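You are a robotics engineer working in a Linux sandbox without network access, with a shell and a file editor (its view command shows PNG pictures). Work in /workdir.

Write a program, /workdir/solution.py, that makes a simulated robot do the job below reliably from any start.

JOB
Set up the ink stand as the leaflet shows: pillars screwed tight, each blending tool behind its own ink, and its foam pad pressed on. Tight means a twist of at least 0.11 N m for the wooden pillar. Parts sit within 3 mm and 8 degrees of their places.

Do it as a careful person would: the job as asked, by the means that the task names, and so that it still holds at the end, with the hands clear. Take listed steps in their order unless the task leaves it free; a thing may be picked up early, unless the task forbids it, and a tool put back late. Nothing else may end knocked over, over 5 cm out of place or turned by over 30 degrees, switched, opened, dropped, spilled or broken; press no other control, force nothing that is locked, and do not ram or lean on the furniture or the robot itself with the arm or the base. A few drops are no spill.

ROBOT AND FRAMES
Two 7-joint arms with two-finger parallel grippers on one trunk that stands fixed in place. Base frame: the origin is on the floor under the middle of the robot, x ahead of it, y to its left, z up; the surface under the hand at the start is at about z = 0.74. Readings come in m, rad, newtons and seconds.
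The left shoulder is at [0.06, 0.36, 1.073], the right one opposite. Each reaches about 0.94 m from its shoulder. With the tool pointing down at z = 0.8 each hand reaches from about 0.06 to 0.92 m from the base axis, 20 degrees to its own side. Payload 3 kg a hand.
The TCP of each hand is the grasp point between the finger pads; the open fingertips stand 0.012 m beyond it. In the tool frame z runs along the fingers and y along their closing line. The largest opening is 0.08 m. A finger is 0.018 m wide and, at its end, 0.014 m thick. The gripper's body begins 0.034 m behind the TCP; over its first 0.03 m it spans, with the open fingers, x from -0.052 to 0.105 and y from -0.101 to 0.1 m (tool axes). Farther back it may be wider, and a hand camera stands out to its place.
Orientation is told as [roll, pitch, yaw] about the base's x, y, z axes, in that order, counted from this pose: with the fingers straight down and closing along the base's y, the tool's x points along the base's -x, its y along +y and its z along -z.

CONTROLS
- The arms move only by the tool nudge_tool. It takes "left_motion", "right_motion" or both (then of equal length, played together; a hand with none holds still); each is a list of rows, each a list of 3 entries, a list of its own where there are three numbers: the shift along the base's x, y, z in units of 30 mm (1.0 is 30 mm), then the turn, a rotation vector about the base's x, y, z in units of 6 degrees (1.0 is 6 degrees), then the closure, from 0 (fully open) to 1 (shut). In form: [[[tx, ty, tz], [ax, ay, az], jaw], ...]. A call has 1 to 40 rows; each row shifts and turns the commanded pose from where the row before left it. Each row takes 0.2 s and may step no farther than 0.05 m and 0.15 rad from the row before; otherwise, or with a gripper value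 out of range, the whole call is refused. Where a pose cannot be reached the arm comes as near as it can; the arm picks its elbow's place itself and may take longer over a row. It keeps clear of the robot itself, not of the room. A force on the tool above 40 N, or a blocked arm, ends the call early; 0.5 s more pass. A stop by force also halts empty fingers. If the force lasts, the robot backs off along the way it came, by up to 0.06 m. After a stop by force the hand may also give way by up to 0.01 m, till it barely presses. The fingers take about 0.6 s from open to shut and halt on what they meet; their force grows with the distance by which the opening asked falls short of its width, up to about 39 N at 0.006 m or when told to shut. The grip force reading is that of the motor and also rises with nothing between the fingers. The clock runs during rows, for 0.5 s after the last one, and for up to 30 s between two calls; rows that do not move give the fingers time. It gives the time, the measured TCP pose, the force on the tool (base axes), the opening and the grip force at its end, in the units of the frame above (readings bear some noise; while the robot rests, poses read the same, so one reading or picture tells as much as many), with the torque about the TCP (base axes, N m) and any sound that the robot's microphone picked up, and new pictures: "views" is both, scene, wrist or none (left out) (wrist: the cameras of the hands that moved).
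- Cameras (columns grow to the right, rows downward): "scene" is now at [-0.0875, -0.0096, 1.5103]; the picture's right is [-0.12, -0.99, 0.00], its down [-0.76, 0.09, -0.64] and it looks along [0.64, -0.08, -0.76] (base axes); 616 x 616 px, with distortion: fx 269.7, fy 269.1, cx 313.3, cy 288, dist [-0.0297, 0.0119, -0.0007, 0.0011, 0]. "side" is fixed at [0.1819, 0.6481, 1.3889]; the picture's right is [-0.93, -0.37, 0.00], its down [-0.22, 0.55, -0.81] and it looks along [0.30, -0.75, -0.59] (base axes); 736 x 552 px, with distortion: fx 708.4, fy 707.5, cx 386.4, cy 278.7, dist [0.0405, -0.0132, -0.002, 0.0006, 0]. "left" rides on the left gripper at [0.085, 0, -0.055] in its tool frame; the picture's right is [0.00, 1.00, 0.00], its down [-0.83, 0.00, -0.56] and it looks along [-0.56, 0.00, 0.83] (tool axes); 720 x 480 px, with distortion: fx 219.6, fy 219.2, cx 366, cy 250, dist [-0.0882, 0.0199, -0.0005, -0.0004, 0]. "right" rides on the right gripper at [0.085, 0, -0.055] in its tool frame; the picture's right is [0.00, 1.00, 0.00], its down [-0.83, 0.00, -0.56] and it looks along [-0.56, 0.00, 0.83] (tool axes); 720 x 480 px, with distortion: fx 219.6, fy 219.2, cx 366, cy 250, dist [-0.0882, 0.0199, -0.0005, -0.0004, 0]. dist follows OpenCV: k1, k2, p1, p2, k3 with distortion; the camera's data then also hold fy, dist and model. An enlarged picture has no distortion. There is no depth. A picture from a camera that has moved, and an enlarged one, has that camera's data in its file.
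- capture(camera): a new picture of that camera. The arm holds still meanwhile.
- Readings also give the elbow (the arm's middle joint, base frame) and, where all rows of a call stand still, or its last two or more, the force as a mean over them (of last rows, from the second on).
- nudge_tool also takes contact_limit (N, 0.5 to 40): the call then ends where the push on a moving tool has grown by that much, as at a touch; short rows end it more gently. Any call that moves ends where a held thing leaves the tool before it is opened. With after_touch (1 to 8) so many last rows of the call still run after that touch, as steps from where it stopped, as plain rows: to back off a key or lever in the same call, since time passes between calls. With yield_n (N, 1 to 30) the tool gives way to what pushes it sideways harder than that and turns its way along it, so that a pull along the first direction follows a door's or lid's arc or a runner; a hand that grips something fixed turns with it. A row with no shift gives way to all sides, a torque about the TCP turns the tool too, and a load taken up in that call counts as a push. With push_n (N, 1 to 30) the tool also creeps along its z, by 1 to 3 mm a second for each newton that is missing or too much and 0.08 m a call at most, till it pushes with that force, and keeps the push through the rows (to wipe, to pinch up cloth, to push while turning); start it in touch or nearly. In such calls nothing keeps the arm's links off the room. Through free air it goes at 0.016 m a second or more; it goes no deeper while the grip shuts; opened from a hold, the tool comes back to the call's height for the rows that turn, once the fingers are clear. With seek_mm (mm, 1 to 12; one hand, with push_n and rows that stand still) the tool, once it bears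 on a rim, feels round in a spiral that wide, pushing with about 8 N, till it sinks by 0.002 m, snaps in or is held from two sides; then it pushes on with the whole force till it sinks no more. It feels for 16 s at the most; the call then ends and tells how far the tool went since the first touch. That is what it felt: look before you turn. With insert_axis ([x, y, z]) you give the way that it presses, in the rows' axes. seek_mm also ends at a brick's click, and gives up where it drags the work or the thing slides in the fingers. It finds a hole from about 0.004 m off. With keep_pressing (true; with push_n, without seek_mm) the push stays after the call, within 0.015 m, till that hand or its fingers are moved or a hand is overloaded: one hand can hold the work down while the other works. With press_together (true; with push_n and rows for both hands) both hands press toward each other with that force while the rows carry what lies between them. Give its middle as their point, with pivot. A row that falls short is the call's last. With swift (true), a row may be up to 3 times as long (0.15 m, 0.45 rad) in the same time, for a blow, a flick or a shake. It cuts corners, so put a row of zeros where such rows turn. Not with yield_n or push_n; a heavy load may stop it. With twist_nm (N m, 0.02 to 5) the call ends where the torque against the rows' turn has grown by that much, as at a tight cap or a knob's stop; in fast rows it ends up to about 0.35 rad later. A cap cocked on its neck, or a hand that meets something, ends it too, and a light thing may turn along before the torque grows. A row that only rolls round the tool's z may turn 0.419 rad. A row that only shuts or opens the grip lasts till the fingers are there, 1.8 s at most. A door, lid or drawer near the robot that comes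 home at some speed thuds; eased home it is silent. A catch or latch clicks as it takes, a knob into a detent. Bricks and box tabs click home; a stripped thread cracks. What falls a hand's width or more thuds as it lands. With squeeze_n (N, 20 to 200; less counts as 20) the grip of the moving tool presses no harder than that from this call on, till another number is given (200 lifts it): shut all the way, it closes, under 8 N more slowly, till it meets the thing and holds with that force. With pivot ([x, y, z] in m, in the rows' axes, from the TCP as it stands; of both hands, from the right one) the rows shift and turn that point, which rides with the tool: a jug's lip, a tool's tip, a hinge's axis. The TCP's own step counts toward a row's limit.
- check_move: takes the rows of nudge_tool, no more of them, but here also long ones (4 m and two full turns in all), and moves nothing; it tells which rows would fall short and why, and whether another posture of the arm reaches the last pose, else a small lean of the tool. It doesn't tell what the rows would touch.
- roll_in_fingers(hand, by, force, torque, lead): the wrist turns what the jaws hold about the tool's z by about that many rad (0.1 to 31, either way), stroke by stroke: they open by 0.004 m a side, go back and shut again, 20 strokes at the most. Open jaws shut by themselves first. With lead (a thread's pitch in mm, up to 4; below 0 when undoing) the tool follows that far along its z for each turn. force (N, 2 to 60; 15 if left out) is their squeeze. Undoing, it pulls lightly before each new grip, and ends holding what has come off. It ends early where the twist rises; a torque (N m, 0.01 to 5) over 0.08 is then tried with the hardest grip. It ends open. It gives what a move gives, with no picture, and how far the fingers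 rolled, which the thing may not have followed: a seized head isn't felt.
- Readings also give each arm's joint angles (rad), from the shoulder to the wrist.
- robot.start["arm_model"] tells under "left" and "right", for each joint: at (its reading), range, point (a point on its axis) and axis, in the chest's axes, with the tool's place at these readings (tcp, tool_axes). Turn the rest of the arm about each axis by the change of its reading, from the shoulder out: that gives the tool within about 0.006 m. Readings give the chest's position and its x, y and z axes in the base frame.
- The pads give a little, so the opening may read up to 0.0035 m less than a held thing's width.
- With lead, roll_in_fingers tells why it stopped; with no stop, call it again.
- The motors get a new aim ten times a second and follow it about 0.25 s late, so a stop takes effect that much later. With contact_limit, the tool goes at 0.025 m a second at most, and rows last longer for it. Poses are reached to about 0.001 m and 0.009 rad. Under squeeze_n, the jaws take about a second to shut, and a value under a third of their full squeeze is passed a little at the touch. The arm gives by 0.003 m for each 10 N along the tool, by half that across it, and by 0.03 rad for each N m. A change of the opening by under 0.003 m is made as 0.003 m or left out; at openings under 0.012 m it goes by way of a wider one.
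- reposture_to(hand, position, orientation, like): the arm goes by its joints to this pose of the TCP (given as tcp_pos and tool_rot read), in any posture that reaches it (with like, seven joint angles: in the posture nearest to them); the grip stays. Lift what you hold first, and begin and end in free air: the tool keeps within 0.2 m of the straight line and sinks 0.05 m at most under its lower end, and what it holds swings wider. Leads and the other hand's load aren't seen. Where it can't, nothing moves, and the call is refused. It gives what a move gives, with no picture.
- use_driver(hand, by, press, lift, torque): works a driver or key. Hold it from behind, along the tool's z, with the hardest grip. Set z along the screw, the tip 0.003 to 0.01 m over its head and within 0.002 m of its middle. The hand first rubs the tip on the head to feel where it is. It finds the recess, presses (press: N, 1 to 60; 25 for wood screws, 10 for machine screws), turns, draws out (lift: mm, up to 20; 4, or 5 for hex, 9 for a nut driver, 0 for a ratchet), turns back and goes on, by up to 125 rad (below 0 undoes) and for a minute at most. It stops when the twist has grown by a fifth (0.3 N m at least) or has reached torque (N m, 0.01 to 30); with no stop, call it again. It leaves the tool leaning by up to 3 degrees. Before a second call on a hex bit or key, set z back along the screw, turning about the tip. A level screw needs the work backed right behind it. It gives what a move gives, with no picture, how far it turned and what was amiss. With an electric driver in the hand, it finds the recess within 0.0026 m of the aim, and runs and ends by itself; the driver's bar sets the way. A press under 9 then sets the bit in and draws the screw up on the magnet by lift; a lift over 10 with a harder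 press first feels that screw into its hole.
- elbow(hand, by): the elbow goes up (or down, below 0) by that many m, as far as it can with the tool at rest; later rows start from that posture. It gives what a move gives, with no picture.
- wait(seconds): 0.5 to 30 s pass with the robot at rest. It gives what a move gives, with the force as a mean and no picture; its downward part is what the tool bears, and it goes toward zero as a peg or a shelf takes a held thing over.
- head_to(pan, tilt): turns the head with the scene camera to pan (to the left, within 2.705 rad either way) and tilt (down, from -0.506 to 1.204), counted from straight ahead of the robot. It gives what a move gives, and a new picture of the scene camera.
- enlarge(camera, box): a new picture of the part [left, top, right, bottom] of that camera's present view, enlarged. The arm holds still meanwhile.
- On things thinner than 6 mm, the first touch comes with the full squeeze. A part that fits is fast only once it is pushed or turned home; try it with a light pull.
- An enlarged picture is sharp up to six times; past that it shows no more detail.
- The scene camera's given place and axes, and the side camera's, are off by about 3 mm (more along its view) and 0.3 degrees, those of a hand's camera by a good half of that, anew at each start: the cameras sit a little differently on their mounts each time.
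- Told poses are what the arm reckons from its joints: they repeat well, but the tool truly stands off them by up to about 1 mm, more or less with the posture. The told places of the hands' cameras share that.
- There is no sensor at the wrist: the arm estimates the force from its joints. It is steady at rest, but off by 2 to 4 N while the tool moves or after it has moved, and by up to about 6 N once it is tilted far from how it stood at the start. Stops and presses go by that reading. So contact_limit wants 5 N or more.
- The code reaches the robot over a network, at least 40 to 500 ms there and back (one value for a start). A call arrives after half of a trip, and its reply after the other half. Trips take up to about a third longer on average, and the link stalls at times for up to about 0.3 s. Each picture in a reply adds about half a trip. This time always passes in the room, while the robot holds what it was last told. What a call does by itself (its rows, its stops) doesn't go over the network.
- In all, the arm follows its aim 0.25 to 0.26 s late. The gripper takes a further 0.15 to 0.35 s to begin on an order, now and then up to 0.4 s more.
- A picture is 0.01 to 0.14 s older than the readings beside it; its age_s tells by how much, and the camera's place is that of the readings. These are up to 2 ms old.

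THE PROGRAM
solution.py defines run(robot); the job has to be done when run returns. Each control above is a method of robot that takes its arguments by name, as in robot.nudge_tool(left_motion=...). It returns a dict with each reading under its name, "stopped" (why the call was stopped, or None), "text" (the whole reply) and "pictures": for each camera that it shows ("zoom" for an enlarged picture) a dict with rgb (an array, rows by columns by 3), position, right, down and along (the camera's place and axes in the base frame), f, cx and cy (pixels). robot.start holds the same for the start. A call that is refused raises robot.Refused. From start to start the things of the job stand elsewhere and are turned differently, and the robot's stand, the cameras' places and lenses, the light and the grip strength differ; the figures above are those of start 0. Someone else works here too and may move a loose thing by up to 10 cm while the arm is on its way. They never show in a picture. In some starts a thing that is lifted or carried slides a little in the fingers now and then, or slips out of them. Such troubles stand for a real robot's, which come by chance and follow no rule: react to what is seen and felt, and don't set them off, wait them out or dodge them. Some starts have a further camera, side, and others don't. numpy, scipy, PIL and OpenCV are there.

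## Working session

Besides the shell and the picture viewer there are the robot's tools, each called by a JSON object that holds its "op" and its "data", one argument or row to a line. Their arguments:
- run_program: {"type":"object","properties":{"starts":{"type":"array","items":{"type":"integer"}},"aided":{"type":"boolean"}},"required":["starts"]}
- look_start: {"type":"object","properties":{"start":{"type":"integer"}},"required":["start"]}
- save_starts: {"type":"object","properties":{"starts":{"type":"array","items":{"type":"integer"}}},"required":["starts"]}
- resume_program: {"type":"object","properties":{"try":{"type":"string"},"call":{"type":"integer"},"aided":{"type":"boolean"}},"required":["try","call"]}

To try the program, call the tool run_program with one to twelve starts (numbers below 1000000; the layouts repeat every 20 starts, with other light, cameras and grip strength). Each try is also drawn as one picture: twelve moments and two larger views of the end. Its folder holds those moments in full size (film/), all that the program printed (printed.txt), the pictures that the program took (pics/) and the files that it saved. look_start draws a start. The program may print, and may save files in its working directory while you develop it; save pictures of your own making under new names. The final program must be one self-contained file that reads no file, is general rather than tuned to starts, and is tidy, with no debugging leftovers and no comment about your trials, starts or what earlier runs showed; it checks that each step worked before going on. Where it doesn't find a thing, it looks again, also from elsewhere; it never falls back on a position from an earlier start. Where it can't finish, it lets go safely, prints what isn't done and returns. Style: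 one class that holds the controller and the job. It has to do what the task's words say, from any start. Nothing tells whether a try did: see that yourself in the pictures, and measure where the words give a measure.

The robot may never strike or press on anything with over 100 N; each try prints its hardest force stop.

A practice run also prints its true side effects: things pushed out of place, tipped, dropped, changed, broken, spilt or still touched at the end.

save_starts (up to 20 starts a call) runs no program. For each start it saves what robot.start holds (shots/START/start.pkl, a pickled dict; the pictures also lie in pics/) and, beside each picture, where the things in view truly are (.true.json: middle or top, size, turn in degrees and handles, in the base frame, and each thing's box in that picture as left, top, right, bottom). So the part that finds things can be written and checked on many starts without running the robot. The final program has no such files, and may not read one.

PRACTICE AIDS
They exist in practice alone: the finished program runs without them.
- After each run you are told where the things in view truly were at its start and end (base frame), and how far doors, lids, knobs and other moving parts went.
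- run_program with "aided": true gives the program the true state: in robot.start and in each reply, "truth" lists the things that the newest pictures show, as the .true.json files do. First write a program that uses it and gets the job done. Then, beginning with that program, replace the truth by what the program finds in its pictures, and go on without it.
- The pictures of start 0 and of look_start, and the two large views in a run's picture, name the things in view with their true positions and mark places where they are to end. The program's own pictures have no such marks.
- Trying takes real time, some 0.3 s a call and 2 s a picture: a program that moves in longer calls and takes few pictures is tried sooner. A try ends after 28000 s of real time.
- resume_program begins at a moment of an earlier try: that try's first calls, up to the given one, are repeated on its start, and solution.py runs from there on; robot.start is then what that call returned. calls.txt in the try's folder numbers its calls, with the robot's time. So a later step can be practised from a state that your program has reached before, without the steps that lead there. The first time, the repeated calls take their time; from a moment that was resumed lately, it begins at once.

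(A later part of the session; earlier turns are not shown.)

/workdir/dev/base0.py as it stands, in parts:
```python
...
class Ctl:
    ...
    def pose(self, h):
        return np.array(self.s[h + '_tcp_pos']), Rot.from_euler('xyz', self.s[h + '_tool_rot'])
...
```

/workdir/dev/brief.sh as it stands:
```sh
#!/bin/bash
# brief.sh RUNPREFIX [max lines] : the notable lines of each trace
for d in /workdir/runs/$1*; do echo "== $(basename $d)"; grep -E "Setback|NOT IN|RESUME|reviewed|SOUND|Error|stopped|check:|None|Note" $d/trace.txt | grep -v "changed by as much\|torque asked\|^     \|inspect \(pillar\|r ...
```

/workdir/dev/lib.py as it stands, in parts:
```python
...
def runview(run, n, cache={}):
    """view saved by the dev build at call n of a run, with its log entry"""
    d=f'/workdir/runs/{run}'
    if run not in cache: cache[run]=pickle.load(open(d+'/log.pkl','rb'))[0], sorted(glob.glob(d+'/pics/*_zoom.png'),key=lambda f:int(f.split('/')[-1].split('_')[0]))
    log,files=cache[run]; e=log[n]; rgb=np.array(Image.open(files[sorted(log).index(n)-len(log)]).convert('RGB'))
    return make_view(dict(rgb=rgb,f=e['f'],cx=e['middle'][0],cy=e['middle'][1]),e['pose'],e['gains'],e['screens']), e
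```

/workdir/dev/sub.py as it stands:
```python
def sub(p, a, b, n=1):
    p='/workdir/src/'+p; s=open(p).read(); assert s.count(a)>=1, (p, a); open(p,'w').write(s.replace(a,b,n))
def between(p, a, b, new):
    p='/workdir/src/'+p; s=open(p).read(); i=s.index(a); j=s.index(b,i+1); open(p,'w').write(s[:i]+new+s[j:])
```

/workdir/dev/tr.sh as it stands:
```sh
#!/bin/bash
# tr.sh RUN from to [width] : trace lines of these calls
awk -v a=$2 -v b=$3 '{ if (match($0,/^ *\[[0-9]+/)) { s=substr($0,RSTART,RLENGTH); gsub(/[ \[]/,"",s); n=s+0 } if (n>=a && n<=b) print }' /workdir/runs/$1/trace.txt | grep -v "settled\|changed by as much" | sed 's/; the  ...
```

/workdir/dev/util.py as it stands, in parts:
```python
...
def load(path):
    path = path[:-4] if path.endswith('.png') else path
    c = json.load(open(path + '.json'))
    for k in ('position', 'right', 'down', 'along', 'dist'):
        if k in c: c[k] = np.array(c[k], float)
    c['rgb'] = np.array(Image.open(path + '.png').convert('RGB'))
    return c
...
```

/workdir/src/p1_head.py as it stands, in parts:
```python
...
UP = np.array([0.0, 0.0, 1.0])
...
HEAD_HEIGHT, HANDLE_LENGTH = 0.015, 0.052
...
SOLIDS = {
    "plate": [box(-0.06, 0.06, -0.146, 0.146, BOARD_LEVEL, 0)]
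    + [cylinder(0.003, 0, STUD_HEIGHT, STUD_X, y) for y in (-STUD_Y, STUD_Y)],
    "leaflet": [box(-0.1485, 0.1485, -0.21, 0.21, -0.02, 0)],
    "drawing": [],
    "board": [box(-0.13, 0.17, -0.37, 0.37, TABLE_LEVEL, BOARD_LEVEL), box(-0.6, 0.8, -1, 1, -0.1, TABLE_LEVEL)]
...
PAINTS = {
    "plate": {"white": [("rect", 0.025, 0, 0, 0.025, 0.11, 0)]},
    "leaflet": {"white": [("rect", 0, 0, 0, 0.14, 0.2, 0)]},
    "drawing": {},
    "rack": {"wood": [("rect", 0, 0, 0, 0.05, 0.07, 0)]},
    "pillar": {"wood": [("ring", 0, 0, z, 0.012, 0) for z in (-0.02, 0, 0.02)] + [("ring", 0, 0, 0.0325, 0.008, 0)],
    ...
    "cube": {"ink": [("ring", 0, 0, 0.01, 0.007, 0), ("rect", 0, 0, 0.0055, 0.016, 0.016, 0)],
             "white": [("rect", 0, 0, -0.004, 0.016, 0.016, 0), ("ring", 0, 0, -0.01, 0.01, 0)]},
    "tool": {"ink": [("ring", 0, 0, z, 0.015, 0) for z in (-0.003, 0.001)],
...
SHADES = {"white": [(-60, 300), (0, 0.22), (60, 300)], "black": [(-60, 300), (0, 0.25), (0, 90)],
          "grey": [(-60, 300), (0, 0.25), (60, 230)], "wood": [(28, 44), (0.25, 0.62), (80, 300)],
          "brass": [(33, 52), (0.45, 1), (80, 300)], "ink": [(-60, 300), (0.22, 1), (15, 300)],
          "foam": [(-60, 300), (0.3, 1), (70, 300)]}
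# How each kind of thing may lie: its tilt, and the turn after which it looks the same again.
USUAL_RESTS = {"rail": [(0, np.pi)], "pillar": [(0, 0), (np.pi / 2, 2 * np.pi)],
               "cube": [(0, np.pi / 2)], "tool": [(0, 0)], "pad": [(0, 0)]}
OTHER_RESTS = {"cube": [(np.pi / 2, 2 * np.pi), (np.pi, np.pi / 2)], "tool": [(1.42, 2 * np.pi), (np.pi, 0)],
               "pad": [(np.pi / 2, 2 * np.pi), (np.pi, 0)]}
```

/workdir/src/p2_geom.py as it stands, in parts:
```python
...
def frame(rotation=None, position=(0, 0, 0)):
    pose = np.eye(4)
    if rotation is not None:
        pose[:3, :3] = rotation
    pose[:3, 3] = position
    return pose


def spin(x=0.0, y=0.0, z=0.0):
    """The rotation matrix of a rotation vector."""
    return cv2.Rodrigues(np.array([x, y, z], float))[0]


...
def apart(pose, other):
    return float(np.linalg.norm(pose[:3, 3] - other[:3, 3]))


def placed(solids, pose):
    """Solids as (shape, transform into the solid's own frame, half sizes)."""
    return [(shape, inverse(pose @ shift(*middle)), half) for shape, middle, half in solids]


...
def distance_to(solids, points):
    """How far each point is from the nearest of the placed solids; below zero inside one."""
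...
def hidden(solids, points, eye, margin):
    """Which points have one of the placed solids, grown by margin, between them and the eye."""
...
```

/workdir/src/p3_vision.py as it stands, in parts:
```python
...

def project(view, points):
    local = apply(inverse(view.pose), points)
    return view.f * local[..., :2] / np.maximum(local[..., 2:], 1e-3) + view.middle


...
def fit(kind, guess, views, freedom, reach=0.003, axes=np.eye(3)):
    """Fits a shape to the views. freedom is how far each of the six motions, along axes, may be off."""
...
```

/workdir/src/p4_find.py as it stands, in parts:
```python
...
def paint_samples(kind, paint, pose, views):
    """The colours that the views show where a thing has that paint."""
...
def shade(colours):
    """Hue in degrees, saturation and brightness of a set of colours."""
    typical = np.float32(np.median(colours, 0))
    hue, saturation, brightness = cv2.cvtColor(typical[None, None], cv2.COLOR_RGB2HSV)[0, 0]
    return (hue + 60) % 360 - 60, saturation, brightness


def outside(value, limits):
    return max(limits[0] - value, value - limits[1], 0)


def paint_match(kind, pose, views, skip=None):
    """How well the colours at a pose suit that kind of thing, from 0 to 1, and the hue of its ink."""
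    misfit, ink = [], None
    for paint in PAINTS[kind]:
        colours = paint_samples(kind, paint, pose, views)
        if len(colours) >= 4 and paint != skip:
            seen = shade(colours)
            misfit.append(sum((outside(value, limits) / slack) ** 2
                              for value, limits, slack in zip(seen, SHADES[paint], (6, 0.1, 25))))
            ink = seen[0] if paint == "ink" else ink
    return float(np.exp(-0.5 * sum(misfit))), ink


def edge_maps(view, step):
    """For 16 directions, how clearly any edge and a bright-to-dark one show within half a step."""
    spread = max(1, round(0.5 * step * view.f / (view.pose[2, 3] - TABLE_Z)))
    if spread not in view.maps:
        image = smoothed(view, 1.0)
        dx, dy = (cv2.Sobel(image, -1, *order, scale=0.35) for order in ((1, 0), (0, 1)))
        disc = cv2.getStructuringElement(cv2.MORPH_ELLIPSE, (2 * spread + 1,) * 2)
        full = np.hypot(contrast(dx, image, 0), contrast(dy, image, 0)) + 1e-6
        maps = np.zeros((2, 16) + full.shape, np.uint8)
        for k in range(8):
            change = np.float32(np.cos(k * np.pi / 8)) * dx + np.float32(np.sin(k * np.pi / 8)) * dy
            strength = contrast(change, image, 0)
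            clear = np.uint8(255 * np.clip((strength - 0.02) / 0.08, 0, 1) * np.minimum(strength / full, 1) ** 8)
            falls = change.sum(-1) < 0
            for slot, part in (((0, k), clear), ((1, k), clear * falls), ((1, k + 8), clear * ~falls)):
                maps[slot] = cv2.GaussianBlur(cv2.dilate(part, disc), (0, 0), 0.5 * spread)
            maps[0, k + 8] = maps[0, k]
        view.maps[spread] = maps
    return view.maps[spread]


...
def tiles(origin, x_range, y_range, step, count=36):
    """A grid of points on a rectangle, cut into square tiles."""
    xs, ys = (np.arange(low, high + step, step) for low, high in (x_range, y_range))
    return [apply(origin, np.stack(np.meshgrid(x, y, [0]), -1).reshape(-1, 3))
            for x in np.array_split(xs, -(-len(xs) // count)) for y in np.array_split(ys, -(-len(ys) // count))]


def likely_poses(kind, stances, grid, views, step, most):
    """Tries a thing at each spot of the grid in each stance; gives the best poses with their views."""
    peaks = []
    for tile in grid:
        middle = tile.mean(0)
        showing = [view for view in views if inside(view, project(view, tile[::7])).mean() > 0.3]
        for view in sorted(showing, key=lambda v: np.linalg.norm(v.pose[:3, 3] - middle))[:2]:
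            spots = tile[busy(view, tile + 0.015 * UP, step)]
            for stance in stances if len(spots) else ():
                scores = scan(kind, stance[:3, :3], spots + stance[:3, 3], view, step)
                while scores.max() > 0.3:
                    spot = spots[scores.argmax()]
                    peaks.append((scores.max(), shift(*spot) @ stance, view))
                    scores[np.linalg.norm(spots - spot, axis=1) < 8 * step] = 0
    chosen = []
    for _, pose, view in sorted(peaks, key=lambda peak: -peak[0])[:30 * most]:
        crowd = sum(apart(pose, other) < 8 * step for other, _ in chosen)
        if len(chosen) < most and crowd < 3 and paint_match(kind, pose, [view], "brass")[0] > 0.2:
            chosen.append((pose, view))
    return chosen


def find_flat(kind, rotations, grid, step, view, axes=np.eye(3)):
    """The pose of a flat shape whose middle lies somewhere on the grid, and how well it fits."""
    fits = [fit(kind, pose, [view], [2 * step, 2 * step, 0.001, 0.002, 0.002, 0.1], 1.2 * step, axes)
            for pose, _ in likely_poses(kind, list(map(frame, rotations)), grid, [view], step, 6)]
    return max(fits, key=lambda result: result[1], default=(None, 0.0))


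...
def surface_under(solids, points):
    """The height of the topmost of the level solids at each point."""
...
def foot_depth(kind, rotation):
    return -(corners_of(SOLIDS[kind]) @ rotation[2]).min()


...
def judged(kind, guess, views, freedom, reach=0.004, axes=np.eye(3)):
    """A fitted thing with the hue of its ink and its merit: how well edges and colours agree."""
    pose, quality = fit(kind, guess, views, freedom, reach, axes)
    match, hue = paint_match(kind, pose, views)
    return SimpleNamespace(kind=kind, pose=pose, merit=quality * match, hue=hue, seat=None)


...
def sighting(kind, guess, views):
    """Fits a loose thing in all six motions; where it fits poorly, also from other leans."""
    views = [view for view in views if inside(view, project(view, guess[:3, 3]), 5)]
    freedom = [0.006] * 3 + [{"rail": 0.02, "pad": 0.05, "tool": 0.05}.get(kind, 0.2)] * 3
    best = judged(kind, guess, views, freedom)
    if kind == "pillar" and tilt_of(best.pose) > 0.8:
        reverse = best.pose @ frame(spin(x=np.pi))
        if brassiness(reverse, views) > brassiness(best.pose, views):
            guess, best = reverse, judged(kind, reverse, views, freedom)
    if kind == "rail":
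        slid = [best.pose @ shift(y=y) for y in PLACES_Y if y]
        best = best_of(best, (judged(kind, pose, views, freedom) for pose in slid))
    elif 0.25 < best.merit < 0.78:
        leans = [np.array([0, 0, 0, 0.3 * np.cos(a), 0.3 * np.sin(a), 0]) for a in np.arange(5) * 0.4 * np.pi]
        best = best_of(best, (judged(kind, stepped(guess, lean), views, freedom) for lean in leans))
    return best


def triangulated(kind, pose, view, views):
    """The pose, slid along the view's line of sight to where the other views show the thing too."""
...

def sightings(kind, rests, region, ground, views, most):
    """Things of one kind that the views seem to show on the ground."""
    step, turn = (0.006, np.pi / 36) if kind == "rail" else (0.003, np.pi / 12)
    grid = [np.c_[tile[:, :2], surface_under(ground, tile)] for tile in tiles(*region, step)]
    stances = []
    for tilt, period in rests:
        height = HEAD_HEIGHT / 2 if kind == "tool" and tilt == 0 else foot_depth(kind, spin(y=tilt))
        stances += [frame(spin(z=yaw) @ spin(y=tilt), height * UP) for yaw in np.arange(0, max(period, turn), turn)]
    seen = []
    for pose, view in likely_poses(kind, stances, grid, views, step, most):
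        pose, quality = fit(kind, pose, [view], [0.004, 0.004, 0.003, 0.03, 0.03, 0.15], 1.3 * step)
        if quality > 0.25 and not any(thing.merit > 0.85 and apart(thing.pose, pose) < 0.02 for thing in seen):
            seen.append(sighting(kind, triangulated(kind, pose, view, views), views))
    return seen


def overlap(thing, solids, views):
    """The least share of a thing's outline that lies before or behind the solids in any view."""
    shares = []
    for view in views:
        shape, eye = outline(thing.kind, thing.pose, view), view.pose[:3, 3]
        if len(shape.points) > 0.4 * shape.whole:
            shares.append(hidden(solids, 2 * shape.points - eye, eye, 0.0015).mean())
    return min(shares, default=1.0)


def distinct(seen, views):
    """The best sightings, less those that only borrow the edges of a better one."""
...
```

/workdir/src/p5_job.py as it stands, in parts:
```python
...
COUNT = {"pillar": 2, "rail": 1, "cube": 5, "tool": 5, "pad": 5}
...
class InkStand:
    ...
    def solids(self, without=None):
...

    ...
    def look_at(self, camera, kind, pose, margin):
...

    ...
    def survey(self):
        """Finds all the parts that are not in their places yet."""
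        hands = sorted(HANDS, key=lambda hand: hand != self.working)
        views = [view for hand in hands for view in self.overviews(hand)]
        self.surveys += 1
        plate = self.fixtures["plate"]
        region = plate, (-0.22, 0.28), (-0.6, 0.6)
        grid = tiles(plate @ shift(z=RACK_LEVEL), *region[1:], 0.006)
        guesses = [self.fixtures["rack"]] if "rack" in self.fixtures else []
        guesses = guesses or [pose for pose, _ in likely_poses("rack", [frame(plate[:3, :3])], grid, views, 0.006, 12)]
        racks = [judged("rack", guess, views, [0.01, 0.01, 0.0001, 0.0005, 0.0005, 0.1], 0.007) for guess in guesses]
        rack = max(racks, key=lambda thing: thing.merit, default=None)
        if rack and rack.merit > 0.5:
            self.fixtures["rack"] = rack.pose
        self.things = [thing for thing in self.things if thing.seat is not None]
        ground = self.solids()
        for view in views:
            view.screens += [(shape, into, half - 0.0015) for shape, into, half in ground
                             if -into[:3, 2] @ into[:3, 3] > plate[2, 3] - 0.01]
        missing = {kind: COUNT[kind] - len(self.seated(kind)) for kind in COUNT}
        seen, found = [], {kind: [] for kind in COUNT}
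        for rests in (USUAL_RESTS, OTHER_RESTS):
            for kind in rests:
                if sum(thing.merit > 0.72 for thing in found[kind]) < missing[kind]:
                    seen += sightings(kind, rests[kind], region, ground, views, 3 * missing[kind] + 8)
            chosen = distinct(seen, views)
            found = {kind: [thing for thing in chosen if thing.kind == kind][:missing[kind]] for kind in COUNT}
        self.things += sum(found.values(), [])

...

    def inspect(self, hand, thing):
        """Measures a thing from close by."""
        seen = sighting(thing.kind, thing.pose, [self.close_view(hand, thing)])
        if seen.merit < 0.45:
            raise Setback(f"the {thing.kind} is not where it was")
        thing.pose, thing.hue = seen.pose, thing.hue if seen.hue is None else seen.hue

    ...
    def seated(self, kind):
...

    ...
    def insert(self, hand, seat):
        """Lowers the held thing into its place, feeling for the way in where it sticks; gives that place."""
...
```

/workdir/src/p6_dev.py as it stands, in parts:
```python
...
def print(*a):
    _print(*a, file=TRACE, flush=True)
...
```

View /workdir/pics/m.png

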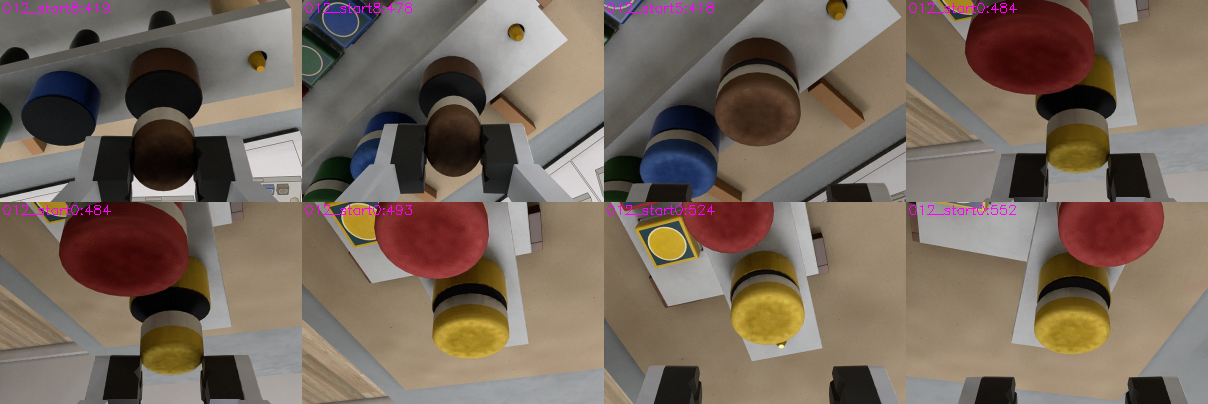

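```bash
cd /workdir && cat > /tmp/t.py <<'E'
import sys; sys.path.insert(0,'/workdir/dev')
from lib import *
log=pickle.load(open(f'/workdir/runs/012_start0/log.pkl','rb'))[0]
for n in sorted(log):
    if 480<n<625: T=log[n]['truth']; print(n,*[(T[k]['centre'],T[k]['yaw'],T[k]['tilt']) for k in ('yellow foam pad','yellow blending tool')])
for run in ('012_start0','012_start8'):
    log=pickle.load(open(f'/workdir/runs/{run}/log.pkl','rb'))[0]; ns=[n for n in sorted(log) if n<=35 and log[n]['pose'][2,3]>1.05 and log[n]['camera']!='scene']; print(ns)
    views=[runview(run,n)[0] for n in ns]; fx=log[sorted(log)[len([n for n in log if n<=35])]]['fixtures']; ground=[x for k,p in fx.items() for x in placed(SOLIDS[k],p)]
    for s in sightings('pillar',USUAL_RESTS['pillar'],(fx['plate'],(-.22,.28),(-.6,.6)),ground,views,40): print(round(s.merit,2),s.pose[:3,3].round(2),end='; ')
E
OMP_NUM_THREADS=1 python /tmp/t.py
```

```text
484 ([0.555, -0.168, 0.871], 12.0, 1) ([0.555, -0.169, 0.824], -90.0, 0)
493 ([0.553, -0.173, 0.863], 12.0, 0) ([0.554, -0.169, 0.824], -89.0, 0)
495 ([0.553, -0.173, 0.863], 12.0, 0) ([0.554, -0.169, 0.824], -89.0, 0)
496 ([0.553, -0.173, 0.863], 12.0, 0) ([0.554, -0.169, 0.824], -89.0, 0)
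498 ([0.553, -0.173, 0.863], 12.0, 0) ([0.554, -0.169, 0.824], -89.0, 0)
502 ([0.553, -0.173, 0.863], 12.0, 0) ([0.554, -0.169, 0.824], -89.0, 0)
510 ([0.554, -0.17, 0.881], 12.0, 0) ([0.555, -0.168, 0.824], -89.0, 0)
517 ([0.556, -0.17, 0.863], 12.0, 0) ([0.555, -0.168, 0.824], -89.0, 0)
524 ([0.557, -0.171, 0.863], 12.0, 0) ([0.556, -0.169, 0.824], -90.0, 0)
526 ([0.557, -0.171, 0.863], 12.0, 0) ([0.556, -0.169, 0.824], -90.0, 0)
527 ([0.557, -0.171, 0.863], 12.0, 0) ([0.556, -0.169, 0.824], -90.0, 0)
529 ([0.557, -0.171, 0.863], 12.0, 0) ([0.556, -0.169, 0.824], -90.0, 0)
533 ([0.557, -0.171, 0.863], 12.0, 0) ([0.556, -0.169, 0.824], -90.0, 0)
542 ([0.554, -0.17, 0.876], 12.0, 9) ([0.555, -0.168, 0.824], -90.0, 0)
552 ([0.557, -0.173, 0.863], 42.0, 0) ([0.556, -0.167, 0.824], -91.0, 0)
554 ([0.557, -0.173, 0.863], 42.0, 0) ([0.556, -0.167, 0.824], -91.0, 0)
555 ([0.557, -0.173, 0.863], 42.0, 0) ([0.556, -0.167, 0.824], -91.0, 0)
557 ([0.557, -0.173, 0.863], 42.0, 0) ([0.556, -0.167, 0.824], -91.0, 0)
561 ([0.557, -0.173, 0.863], 42.0, 0) ([0.556, -0.167, 0.824], -91.0, 0)
569 ([0.556, -0.168, 0.877], 41.0, 19) ([0.556, -0.168, 0.824], -91.0, 0)
576 ([0.557, -0.165, 0.863], -3.0, 0) ([0.557, -0.168, 0.824], -91.0, 0)
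578 ([0.557, -0.165, 0.863], -3.0, 0) ([0.557, -0.168, 0.824], -91.0, 0)
579 ([0.557, -0.165, 0.863], -3.0, 0) ([0.557, -0.168, 0.824], -91.0, 0)
581 ([0.557, -0.165, 0.863], -3.0, 0) ([0.557, -0.168, 0.824], -91.0, 0)
585 ([0.557, -0.165, 0.863], -3.0, 0) ([0.557, -0.168, 0.824], -91.0, 0)
594 ([0.555, -0.166, 0.878], -8.0, 1) ([0.555, -0.169, 0.839], -96.0, 1)
603 ([0.556, -0.167, 0.863], 1.0, 0) ([0.556, -0.169, 0.824], -87.0, 0)
605 ([0.556, -0.167, 0.863], 1.0, 0) ([0.556, -0.169, 0.824], -87.0, 0)
606 ([0.556, -0.167, 0.863], 1.0, 0) ([0.556, -0.169, 0.824], -87.0, 0)
608 ([0.556, -0.167, 0.863], 1.0, 0) ([0.556, -0.169, 0.824], -87.0, 0)
612 ([0.556, -0.167, 0.863], 1.0, 0) ([0.556, -0.169, 0.824], -87.0, 0)
620 ([0.554, -0.168, 0.878], 0.0, 0) ([0.554, -0.17, 0.839], -88.0, 0)
[16, 18, 20, 31, 33, 35]
0.9 [ 0.66 -0.33  0.76]; 0.11 [ 0.41 -0.1   0.75]; 0.08 [ 0.41 -0.06  0.75]; 0.19 [0.53 0.12 0.77]; 0.14 [ 0.41 -0.1   0.75]; 0.07 [ 0.41 -0.06  0.75]; 0.12 [ 0.41 -0.06  0.75]; 0.44 [0.62 0.28 0.77]; 0.1 [ 0.41 -0.1   0.75]; 0.0 [ 0.66 -0.45  0.76]; 0.5 [0.63 0.28 0.77]; 0.83 [ 0.66 -0.45  0.76]; 0.83 [ 0.66 -0.45  0.76]; 0.17 [0.59 0.28 0.75]; 0.0 [ 0.4  -0.45  0.76]; 0.4 [0.34 0.37 0.75]; 0.41 [0.34 0.37 0.75]; 0.06 [ 0.34 -0.56  0.76]; 0.15 [0.51 0.19 0.76]; 0.0 [0.67 0.24 0.81]; 0.47 [0.53 0.13 0.77]; 0.43 [0.65 0.28 0.77]; 0.0 [ 0.41 -0.08  0.79]; 0.32 [0.34 0.34 0.75]; 0.0 [0.69 0.02 0.77]; 0.07 [ 0.34 -0.58  0.76]; 0.0 [0.67 0.24 0.81]; 0.06 [ 0.34 -0.56  0.76]; 0.23 [0.33 0.34 0.77]; 0.31 [0.34 0.34 0.75]; 0.0 [ 0.64 -0.34  0.79]; 0.05 [ 0.41 -0.04  0.75]; 0.1 [ 0.41 -0.13  0.75]; 0.0 [0.69 0.01 0.77]; 0.0 [ 0.8  -0.32  0.75]; 0.06 [ 0.34 -0.59  0.75]; 0.16 [ 0.34 -0.48  0.75]; [16, 18, 20, 31, 33, 35]
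0.91 [ 0.56 -0.23  0.76]; 0.04 [ 0.31 -0.01  0.75]; 0.18 [ 0.54 -0.48  0.75]; 0.03 [ 0.29 -0.42  0.76]; 0.2 [ 0.54 -0.48  0.75]; 0.06 [ 0.31 -0.05  0.75]; 0.17 [ 0.54 -0.48  0.75]; 0.04 [ 0.31 -0.01  0.75]; 0.04 [ 0.31 -0.05  0.75]; 0.04 [ 0.31 -0.05  0.75]; 0.04 [ 0.31 -0.01  0.75]; 0.04 [ 0.49 -0.33  0.77]; 0.0 [0.54 0.33 0.77]; 0.35 [0.52 0.33 0.77]; 0.41 [0.42 0.19 0.8 ]; 0.27 [0.51 0.33 0.77]; 0.02 [ 0.49 -0.33  0.76]; 0.08 [0.42 0.23 0.8 ]; 0.0 [ 0.72 -0.2   0.74]; 0.09 [0.49 0.33 0.78]; 0.38 [0.55 0.33 0.77]; 0.0 [0.57 0.29 0.81]; 0.0 [0.69 0.12 0.76]; 0.04 [ 0.53 -0.23  0.78]; 0.0 [0.67 0.08 0.76]; 0.0 [0.69 0.08 0.75]; 0.0 [ 0.71 -0.22  0.76]; 0.01 [0.66 0.12 0.78]; 0.04 [0.31 0.01 0.75]; 0.17 [0.42 0.33 0.75]; 0.0 [0.57 0.29 0.8 ]; 0.0 [0.59 0.06 0.77]; 0.47 [0.24 0.41 0.75]; 0.11 [0.24 0.12 0.75]; 0.0 [0.61 0.23 0.76]; 0.06 [ 0.31 -0.1   0.75]; 0.0 [ 0.36 -0.1   0.77]; 0.18 [0.24 0.1  0.75]; 
```

```bash
cd /workdir
PYTHONPATH=dev python - <<'E'
from sub import *
F='p4_find.py'; J='p5_job.py'
sub('p1_head.py','("rect", 0, 0, -0.004, 0.016, 0.016, 0)','("rect", 0, 0, -0.0055, 0.016, 0.016, 0)')
sub('p3_vision.py','''def project(''','''def behind(view, solids):
    """The same view, in which whatever lies well behind the solids counts as hidden."""
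    cores = [(shape, into, half - 0.0012) for shape, into, half in solids]
    return SimpleNamespace(**{**vars(view), "screens": view.screens + cores})


def project(''')
between(F,'    misfit, ink = [], None','def edge_maps','''    misfit, ink = 0.0, None
    in_shadow = any(apart(view.pose, pose) < 0.19 for view in views)
    for paint in PAINTS[kind]:
        colours = paint_samples(kind, paint, pose, views)
        if len(colours) >= 4 and paint != skip:
            (hue, saturation, brightness), (hues, saturations, (darkest, brightest)) = shade(colours), SHADES[paint]
            misfit += (outside(hue, hues) / 6) ** 2 + (outside(saturation, saturations) / 0.1) ** 2
            misfit += (outside(brightness, (0 if in_shadow else darkest, brightest)) / 25) ** 2
            ink = hue if paint == "ink" else ink
    return float(np.exp(-0.5 * misfit)), ink


''')
sub(F,'''def likely_poses(kind, stances, grid, views, step, most):
    """Tries a thing at each spot of the grid in each stance; gives the best poses with their views."""''','''def likely_poses(kind, stances, grid, views, step):
    """Tries a thing at each spot of the grid in each stance; yields poses with their views, the best first."""''')
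between(F,'    chosen = []\n    for _, pose, view in','def find_flat','''    chosen = np.zeros((0, 3))
    for _, pose, view in sorted(peaks, key=lambda peak: -peak[0])[:1000]:
        crowd = (np.linalg.norm(chosen - pose[:3, 3], axis=1) < 8 * step).sum()
        if crowd < 3 and paint_match(kind, pose, [view], "brass")[0] > 0.2:
            chosen = np.r_[chosen, pose[None, :3, 3]]
            yield pose, view


''')
sub(F,'''    fits = [fit(kind, pose, [view], [2 * step, 2 * step, 0.001, 0.002, 0.002, 0.1], 1.2 * step, axes)
            for pose, _ in likely_poses(kind, list(map(frame, rotations)), grid, [view], step, 6)]''','''    guesses = likely_poses(kind, list(map(frame, rotations)), grid, [view], step)
    fits = [fit(kind, pose, [view], [2 * step, 2 * step, 0.001, 0.002, 0.002, 0.1], 1.2 * step, axes)
            for pose, _ in itertools.islice(guesses, 6)]''')
sub(F,'merit=quality * match, hue=hue, seat=None)','quality=quality, merit=quality * match, hue=hue, seat=None)')
sub(F,'elif 0.25 < best.merit < 0.78:','elif best.merit < 0.78 and best.quality > 0.3:')
between(F,'def sightings(','def overlap(','''def sightings(kind, rests, region, ground, views, known, wanted):
    """Things of one kind that the views seem to show on the ground, beside the known ones."""
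    step = 0.006 if kind == "rail" else 0.003
    turn = 2 * np.pi / {"rail": 72, "pillar": 35, "tool": 36}.get(kind, 24)
    grid = [np.c_[tile[:, :2], surface_under(ground, tile)] for tile in tiles(*region, step)]
    stances = []
    for tilt, period in rests:
        height = HEAD_HEIGHT / 2 if kind == "tool" and tilt == 0 else foot_depth(kind, spin(y=tilt))
        stances += [frame(spin(z=yaw) @ spin(y=tilt), height * UP) for yaw in np.arange(0, max(period, turn), turn)]
    seen, taken = [], [solid for thing in known for solid in placed(SOLIDS[thing.kind], thing.pose)]
    guesses = ((pose, view) for pose, view in likely_poses(kind, stances, grid, views, step)
               if distance_to(taken, pose[None, :3, 3])[0] > 0.002)
    for pose, view in itertools.islice(guesses, 40):
        pose, quality = fit(kind, pose, [view], [0.004, 0.004, 0.003, 0.03, 0.03, 0.15], 1.3 * step)
        thing = sighting(kind, triangulated(kind, pose, view, views), views) if quality > 0.3 else None
        if thing and distance_to(taken, thing.pose[None, :3, 3])[0] > 0.002:
            seen.append(thing)
            if thing.merit > 0.84 and overlap(thing, taken, views) < 0.3:
                taken += placed(SOLIDS[kind], thing.pose)
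                wanted -= 1
                if not wanted:
                    break
    return seen


''')
between(J,'        guesses = [self.fixtures["rack"]]','    def inspect(self','''        guesses = itertools.islice(likely_poses("rack", [frame(plate[:3, :3])], grid, views, 0.006), 12)
        racks = [judged("rack", guess, views, [0.01, 0.01, 0.0001, 0.0005, 0.0005, 0.1], 0.007) for guess, _ in guesses]
        rack = max(racks, key=lambda thing: thing.merit, default=None)
        if rack and rack.merit > 0.5:
            self.fixtures["rack"] = rack.pose
        self.things = [thing for thing in self.things if thing.seat is not None]
        ground = self.solids()
        views = [behind(view, [solid for solid in ground if inverse(solid[1])[2, 3] > plate[2, 3] - 0.01])
                 for view in views]
        missing = {kind: COUNT[kind] - len(self.seated(kind)) for kind in COUNT}
        seen, found = [], []
        for rests in (USUAL_RESTS, OTHER_RESTS):
            for kind in rests:
                sure = [thing for thing in found if thing.merit > 0.76]
                wanted = missing[kind] - sum(thing.kind == kind for thing in sure)
                if wanted:
                    known = self.things + [thing for thing in sure if thing.merit > 0.84]
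                    seen += sightings(kind, rests[kind], region, ground, views, known, wanted)
                    chosen = distinct(seen, views)
                    found = [thing for name in COUNT
                             for thing in [other for other in chosen if other.kind == name][:missing[name]]]
        self.things += found

    def close_view(self, hand, thing):
        return behind(self.look_at(hand, thing.kind, thing.pose, 0.015), self.solids(thing))

''')
sub('p1_head.py','''USUAL_RESTS = {"rail": [(0, np.pi)], "pillar": [(0, 0), (np.pi / 2, 2 * np.pi)],
               "cube": [(0, np.pi / 2)], "tool": [(0, 0)], "pad": [(0, 0)]}''','''USUAL_RESTS = {"rail": [(0, np.pi)], "cube": [(0, np.pi / 2)], "tool": [(0, 0)], "pad": [(0, 0)],
               "pillar": [(0, 0), (np.pi / 2, 2 * np.pi)]}''')
E
OMP_NUM_THREADS=1 python dev/t_find.py $(seq 0 19) | sed 's/leaflet ....//; s/ 0mm//; s/rack True//'; cut -c1-260 /tmp/mock.txt | grep -v "^[0-9]* ok" | head -30; grep -c " ok " /tmp/mock.txt
```

```text
0 38s   | pillar 2 0.95 | rail 1 0.95 1mm | cube 5 0.83 1mm | tool 5 0.89 2mm | pad 5 0.87 3mm
1 28s   | pillar 2 0.89 | rail 1 0.86 2mm | cube 5 0.88 2mm | tool 5 0.93 2mm | pad 5 0.87 2mm
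2 42s   | pillar 2 0.91 | rail 1 0.87 1mm | cube 5 0.80 2mm | tool 5 0.89 2mm | pad 5 0.86 2mm
3 38s   | pillar 2 0.90 | rail 1 0.87 1mm | cube 5 0.84 3mm | tool 5 0.81 4mm | pad 5 0.84 2mm
4 34s   | pillar 2 0.85 | rail 1 0.86 2mm | cube 5 0.84 3mm | tool 5 0.88 3mm | pad 5 0.86 2mm
5 25s   | pillar 2 0.91 | rail 1 0.94 2mm | cube 5 0.85 3mm | tool 5 0.89 1mm | pad 5 0.85 3mm
6 25s   | pillar 2 0.96 | rail 1 0.95 1mm | cube 5 0.89 1mm | tool 5 0.91 2mm | pad 5 0.85 2mm
7 28s   | pillar 2 0.91 | rail 1 0.88 2mm | cube 5 0.82 1mm | tool 5 0.86 4mm | pad 5 0.85 2mm
8 35s   | pillar 2 0.78 | rail 1 0.89 1mm | cube 5 0.80 3mm | tool 5 0.90 1mm | pad 5 0.89 3mm
9 30s   | pillar 2 0.92 | rail 1 0.92 1mm | cube 5 0.83 2mm | tool 5 0.91 2mm | pad 5 0.90 3mm
10 45s   | pillar 2 0.85 | rail 1 0.82 3mm | cube 5 0.81 1mm | tool 5 0.90 3mm | pad 5 0.84 3mm
11 23s   | pillar 2 0.94 | rail 1 0.95 1mm | cube 5 0.86 2mm | tool 5 0.86 2mm | pad 5 0.87 3mm
12 25s   | pillar 2 0.93 | rail 1 0.92 1mm | cube 5 0.84 2mm | tool 5 0.88 2mm | pad 5 0.85 3mm
13 29s   | pillar 2 0.91 | rail 1 0.88 1mm | cube 5 0.90 2mm | tool 5 0.89 2mm | pad 5 0.82 2mm
14 28s   | pillar 2 0.92 | rail 1 0.88 1mm | cube 5 0.88 2mm | tool 5 0.88 2mm | pad 5 0.84 4mm
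15 40s   | pillar 2 0.94 | rail 1 0.90 1mm | cube 5 0.84 2mm | tool 5 0.81 4mm | pad 5 0.83 80mm
16 26s   | pillar 2 0.94 | rail 1 0.94 1mm | cube 5 0.91 2mm | tool 5 0.85 2mm | pad 5 0.85 3mm
17 24s   | pillar 2 0.88 | rail 1 0.92 2mm | cube 5 0.84 2mm | tool 5 0.89 2mm | pad 5 0.88 3mm
18 23s   | pillar 2 0.94 | rail 1 0.95 1mm | cube 5 0.87 1mm | tool 5 0.89 3mm | pad 5 0.87 2mm
19 29s   | pillar 2 0.90 | rail 1 0.91 1mm | cube 5 0.82 3mm | tool 5 0.91 1mm | pad 5 0.89 3mm
0 FAIL 71s 738 calls: s drop pillar [86, -182, -6] t90 h-22 s drop pillar [60, -64, 12] t90 h45 s s drop cube [-38, 30, 16] t90 h-48 s s s s s s s s s s s s s s s s s s s s s s s s s s s s s s s s s s s s s s s s s s s s s s s s s s s s s s s s s s s s s 
3 FAIL 25s 261 calls: s drop cube [-96, 68, -8] t180 h-9 s HIT-2 s drop tool [46, -104, 16] t81 h-170 Setback: no tool can be found and gripped
4 FAIL 22s 226 calls: s s drop tool [93, 17, -2] t81 h103 Setback: no tool can be found and gripped
5 FAIL 140s 758 calls: s drop cube [-33, -6, 10] t180 h-105 s drop cube [-19, -258, -8] t0 h0 drop cube [2, -101, 16] t90 h-3 s s s s s s s s s s s s s s s s s s s s s s s s s s s s s s s s s s s s s s s s s s s s s s s s s s s s s s s s s s s 
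8 FAIL 24s 238 calls: s s drop cube [80, -235, -8] t0 h0 drop tool [97, 130, -2] t81 h-64 drop tool [93, 39, -2] t81 h-80 Setback: no tool can be found and gripped
9 FAIL 15s 192 calls: drop pillar [48, 63, 12] t90 h-160 s drop cube [0, -22, 10] t180 h65 drop cube [-51, 14, 16] t90 h-119 Setback: no cube can be found and gripped
10 FAIL 23s 234 calls: s s drop tool [78, 119, -2] t81 h160 Setback: no tool can be found and gripped
11 FAIL 15s 113 calls: drop pillar [86, -81, -6] t90 h-70 s s Setback: no pillar can be found and gripped
12 FAIL 38s 278 calls: s drop pillar [80, -212, -6] t90 h79 s drop pillar [34, 95, 12] t90 h-19 s s drop tool [57, 32, 16] t81 h26 Setback: no tool can be found and gripped
13 FAIL 26s 196 calls: s drop pillar [30, -76, 12] t90 h42 s s drop cube [-28, -89, 10] t180 h151 Setback: no cube can be found and gripped
14 FAIL 15s 205 calls: drop cube [-50, -90, 10] t0 h0 drop cube [-56, -14, 10] t180 h53 s drop cube [-60, -33, 10] t0 h0 Setback: no cube can be found and gripped
15 FAIL 17s 203 calls: s drop pillar [60, -3, 12] t90 h-39 s s drop cube [0, 54, 10] t0 h0 drop cube [30, -102, 16] t90 h-59 Setback: no cube can be found and gripped
19 FAIL 25s 242 calls: s drop cube [-59, -135, 10] t0 h0 drop tool [16, 25, 16] t81 h-75 Setback: no tool can be found and gripped
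22 FAIL 17s 161 calls: drop cube [-69, -180, -2] t90 h-20 Setback: no cube can be found and gripped
23 FAIL 36s 336 calls: s drop cube [-93, 60, -8] t0 h0 drop pad [-68, 236, -3] t90 h-8 s drop pad [1, 82, 15] t90 h-41 Setback: the pad is not where it was Setback: no pad can be found and gripped
24 FAIL 50s 310 calls: s s drop pad [15, 38, 15] t90 h-151 drop pad [-8, 146, 5] t180 h-115 Setback: no pad can be found and gripped
25 FAIL 23s 225 calls: drop pillar [86, -181, -6] t90 h-134 s drop pillar [135, -198, -6] t90 h45 s s s drop cube [-25, -122, 10] t180 h9 Setback: no cube can be found and gripped
26 FAIL 31s 269 calls: s s drop cube [-56, -143, 10] t180 h-95 s s drop tool [58, 131, 16] t81 h171 drop tool [24, 36, 16] t81 h60 Setback: no tool can be found and gripped
27 FAIL 14s 145 calls: drop pillar [92, 0, -6] t90 h-88 s drop pillar [128, -278, -6] t90 h125 s drop pillar [38, 35, 12] t90 h157 s Setback: no pillar can be found and gripped
28 FAIL 13s 180 calls: s s drop cube [-1, -51, 16] t90 h54 Setback: no cube can be found and gripped
29 FAIL 9s 93 calls: drop pillar [81, -21, -6] t90 h-85 Setback: no pillar can be found and gripped
30 FAIL 67s 345 calls: s s drop pad [-10, 225, -12] t0 h0 drop pad [-20, 297, -13] t180 h-157 s Setback: the pad cannot be set down as it is held Setback: there is no way to grip the pad Setback: no pad can be found and gripped
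31 FAIL 38s 243 calls: s s drop rail [3, -26, 4] t0 h0 drop tool [92, 4, -2] t81 h87 Setback: no tool can be found and gripped
32 FAIL 13s 188 calls: s drop pillar [20, -75, 12] t90 h166 s s drop cube [20, -36, 10] t180 h-73 Setback: no cube can be found and gripped
33 FAIL 17s 225 calls: s drop pillar [23, -29, 12] t90 h-81 s s drop cube [2, -206, -2] t90 h27 drop cube [44, -20, 10] t0 h0 s Setback: no cube can be found and gripped
35 FAIL 35s 352 calls: s drop pillar [43, -142, 12] t90 h59 s drop pillar [47, 44, 12] t90 h-150 s s drop pad [17, 79, 5] t0 h0 Setback: no pad can be found and gripped
36 FAIL 13s 201 calls: s drop cube [-38, 48, 10] t180 h166 s Setback: there is no way to grip the cube Setback: no cube can be found and gripped
38 FAIL 16s 213 calls: s s drop cube [24, -61, 16] t90 h-65 drop cube [-118, -225, -8] t0 h0 drop cube [-58, -44, 10] t0 h0 Setback: no cube can be found and gripped
39 FAIL 44s 724 calls: s drop cube [38, -182, -8] t180 h-97 s s s s s s s s s s s s s s s s s s s s s s s s s s s s s s s s s s s s s s s s s s s s s s s s s s s s s s s s s s s s s s s s 
11
```

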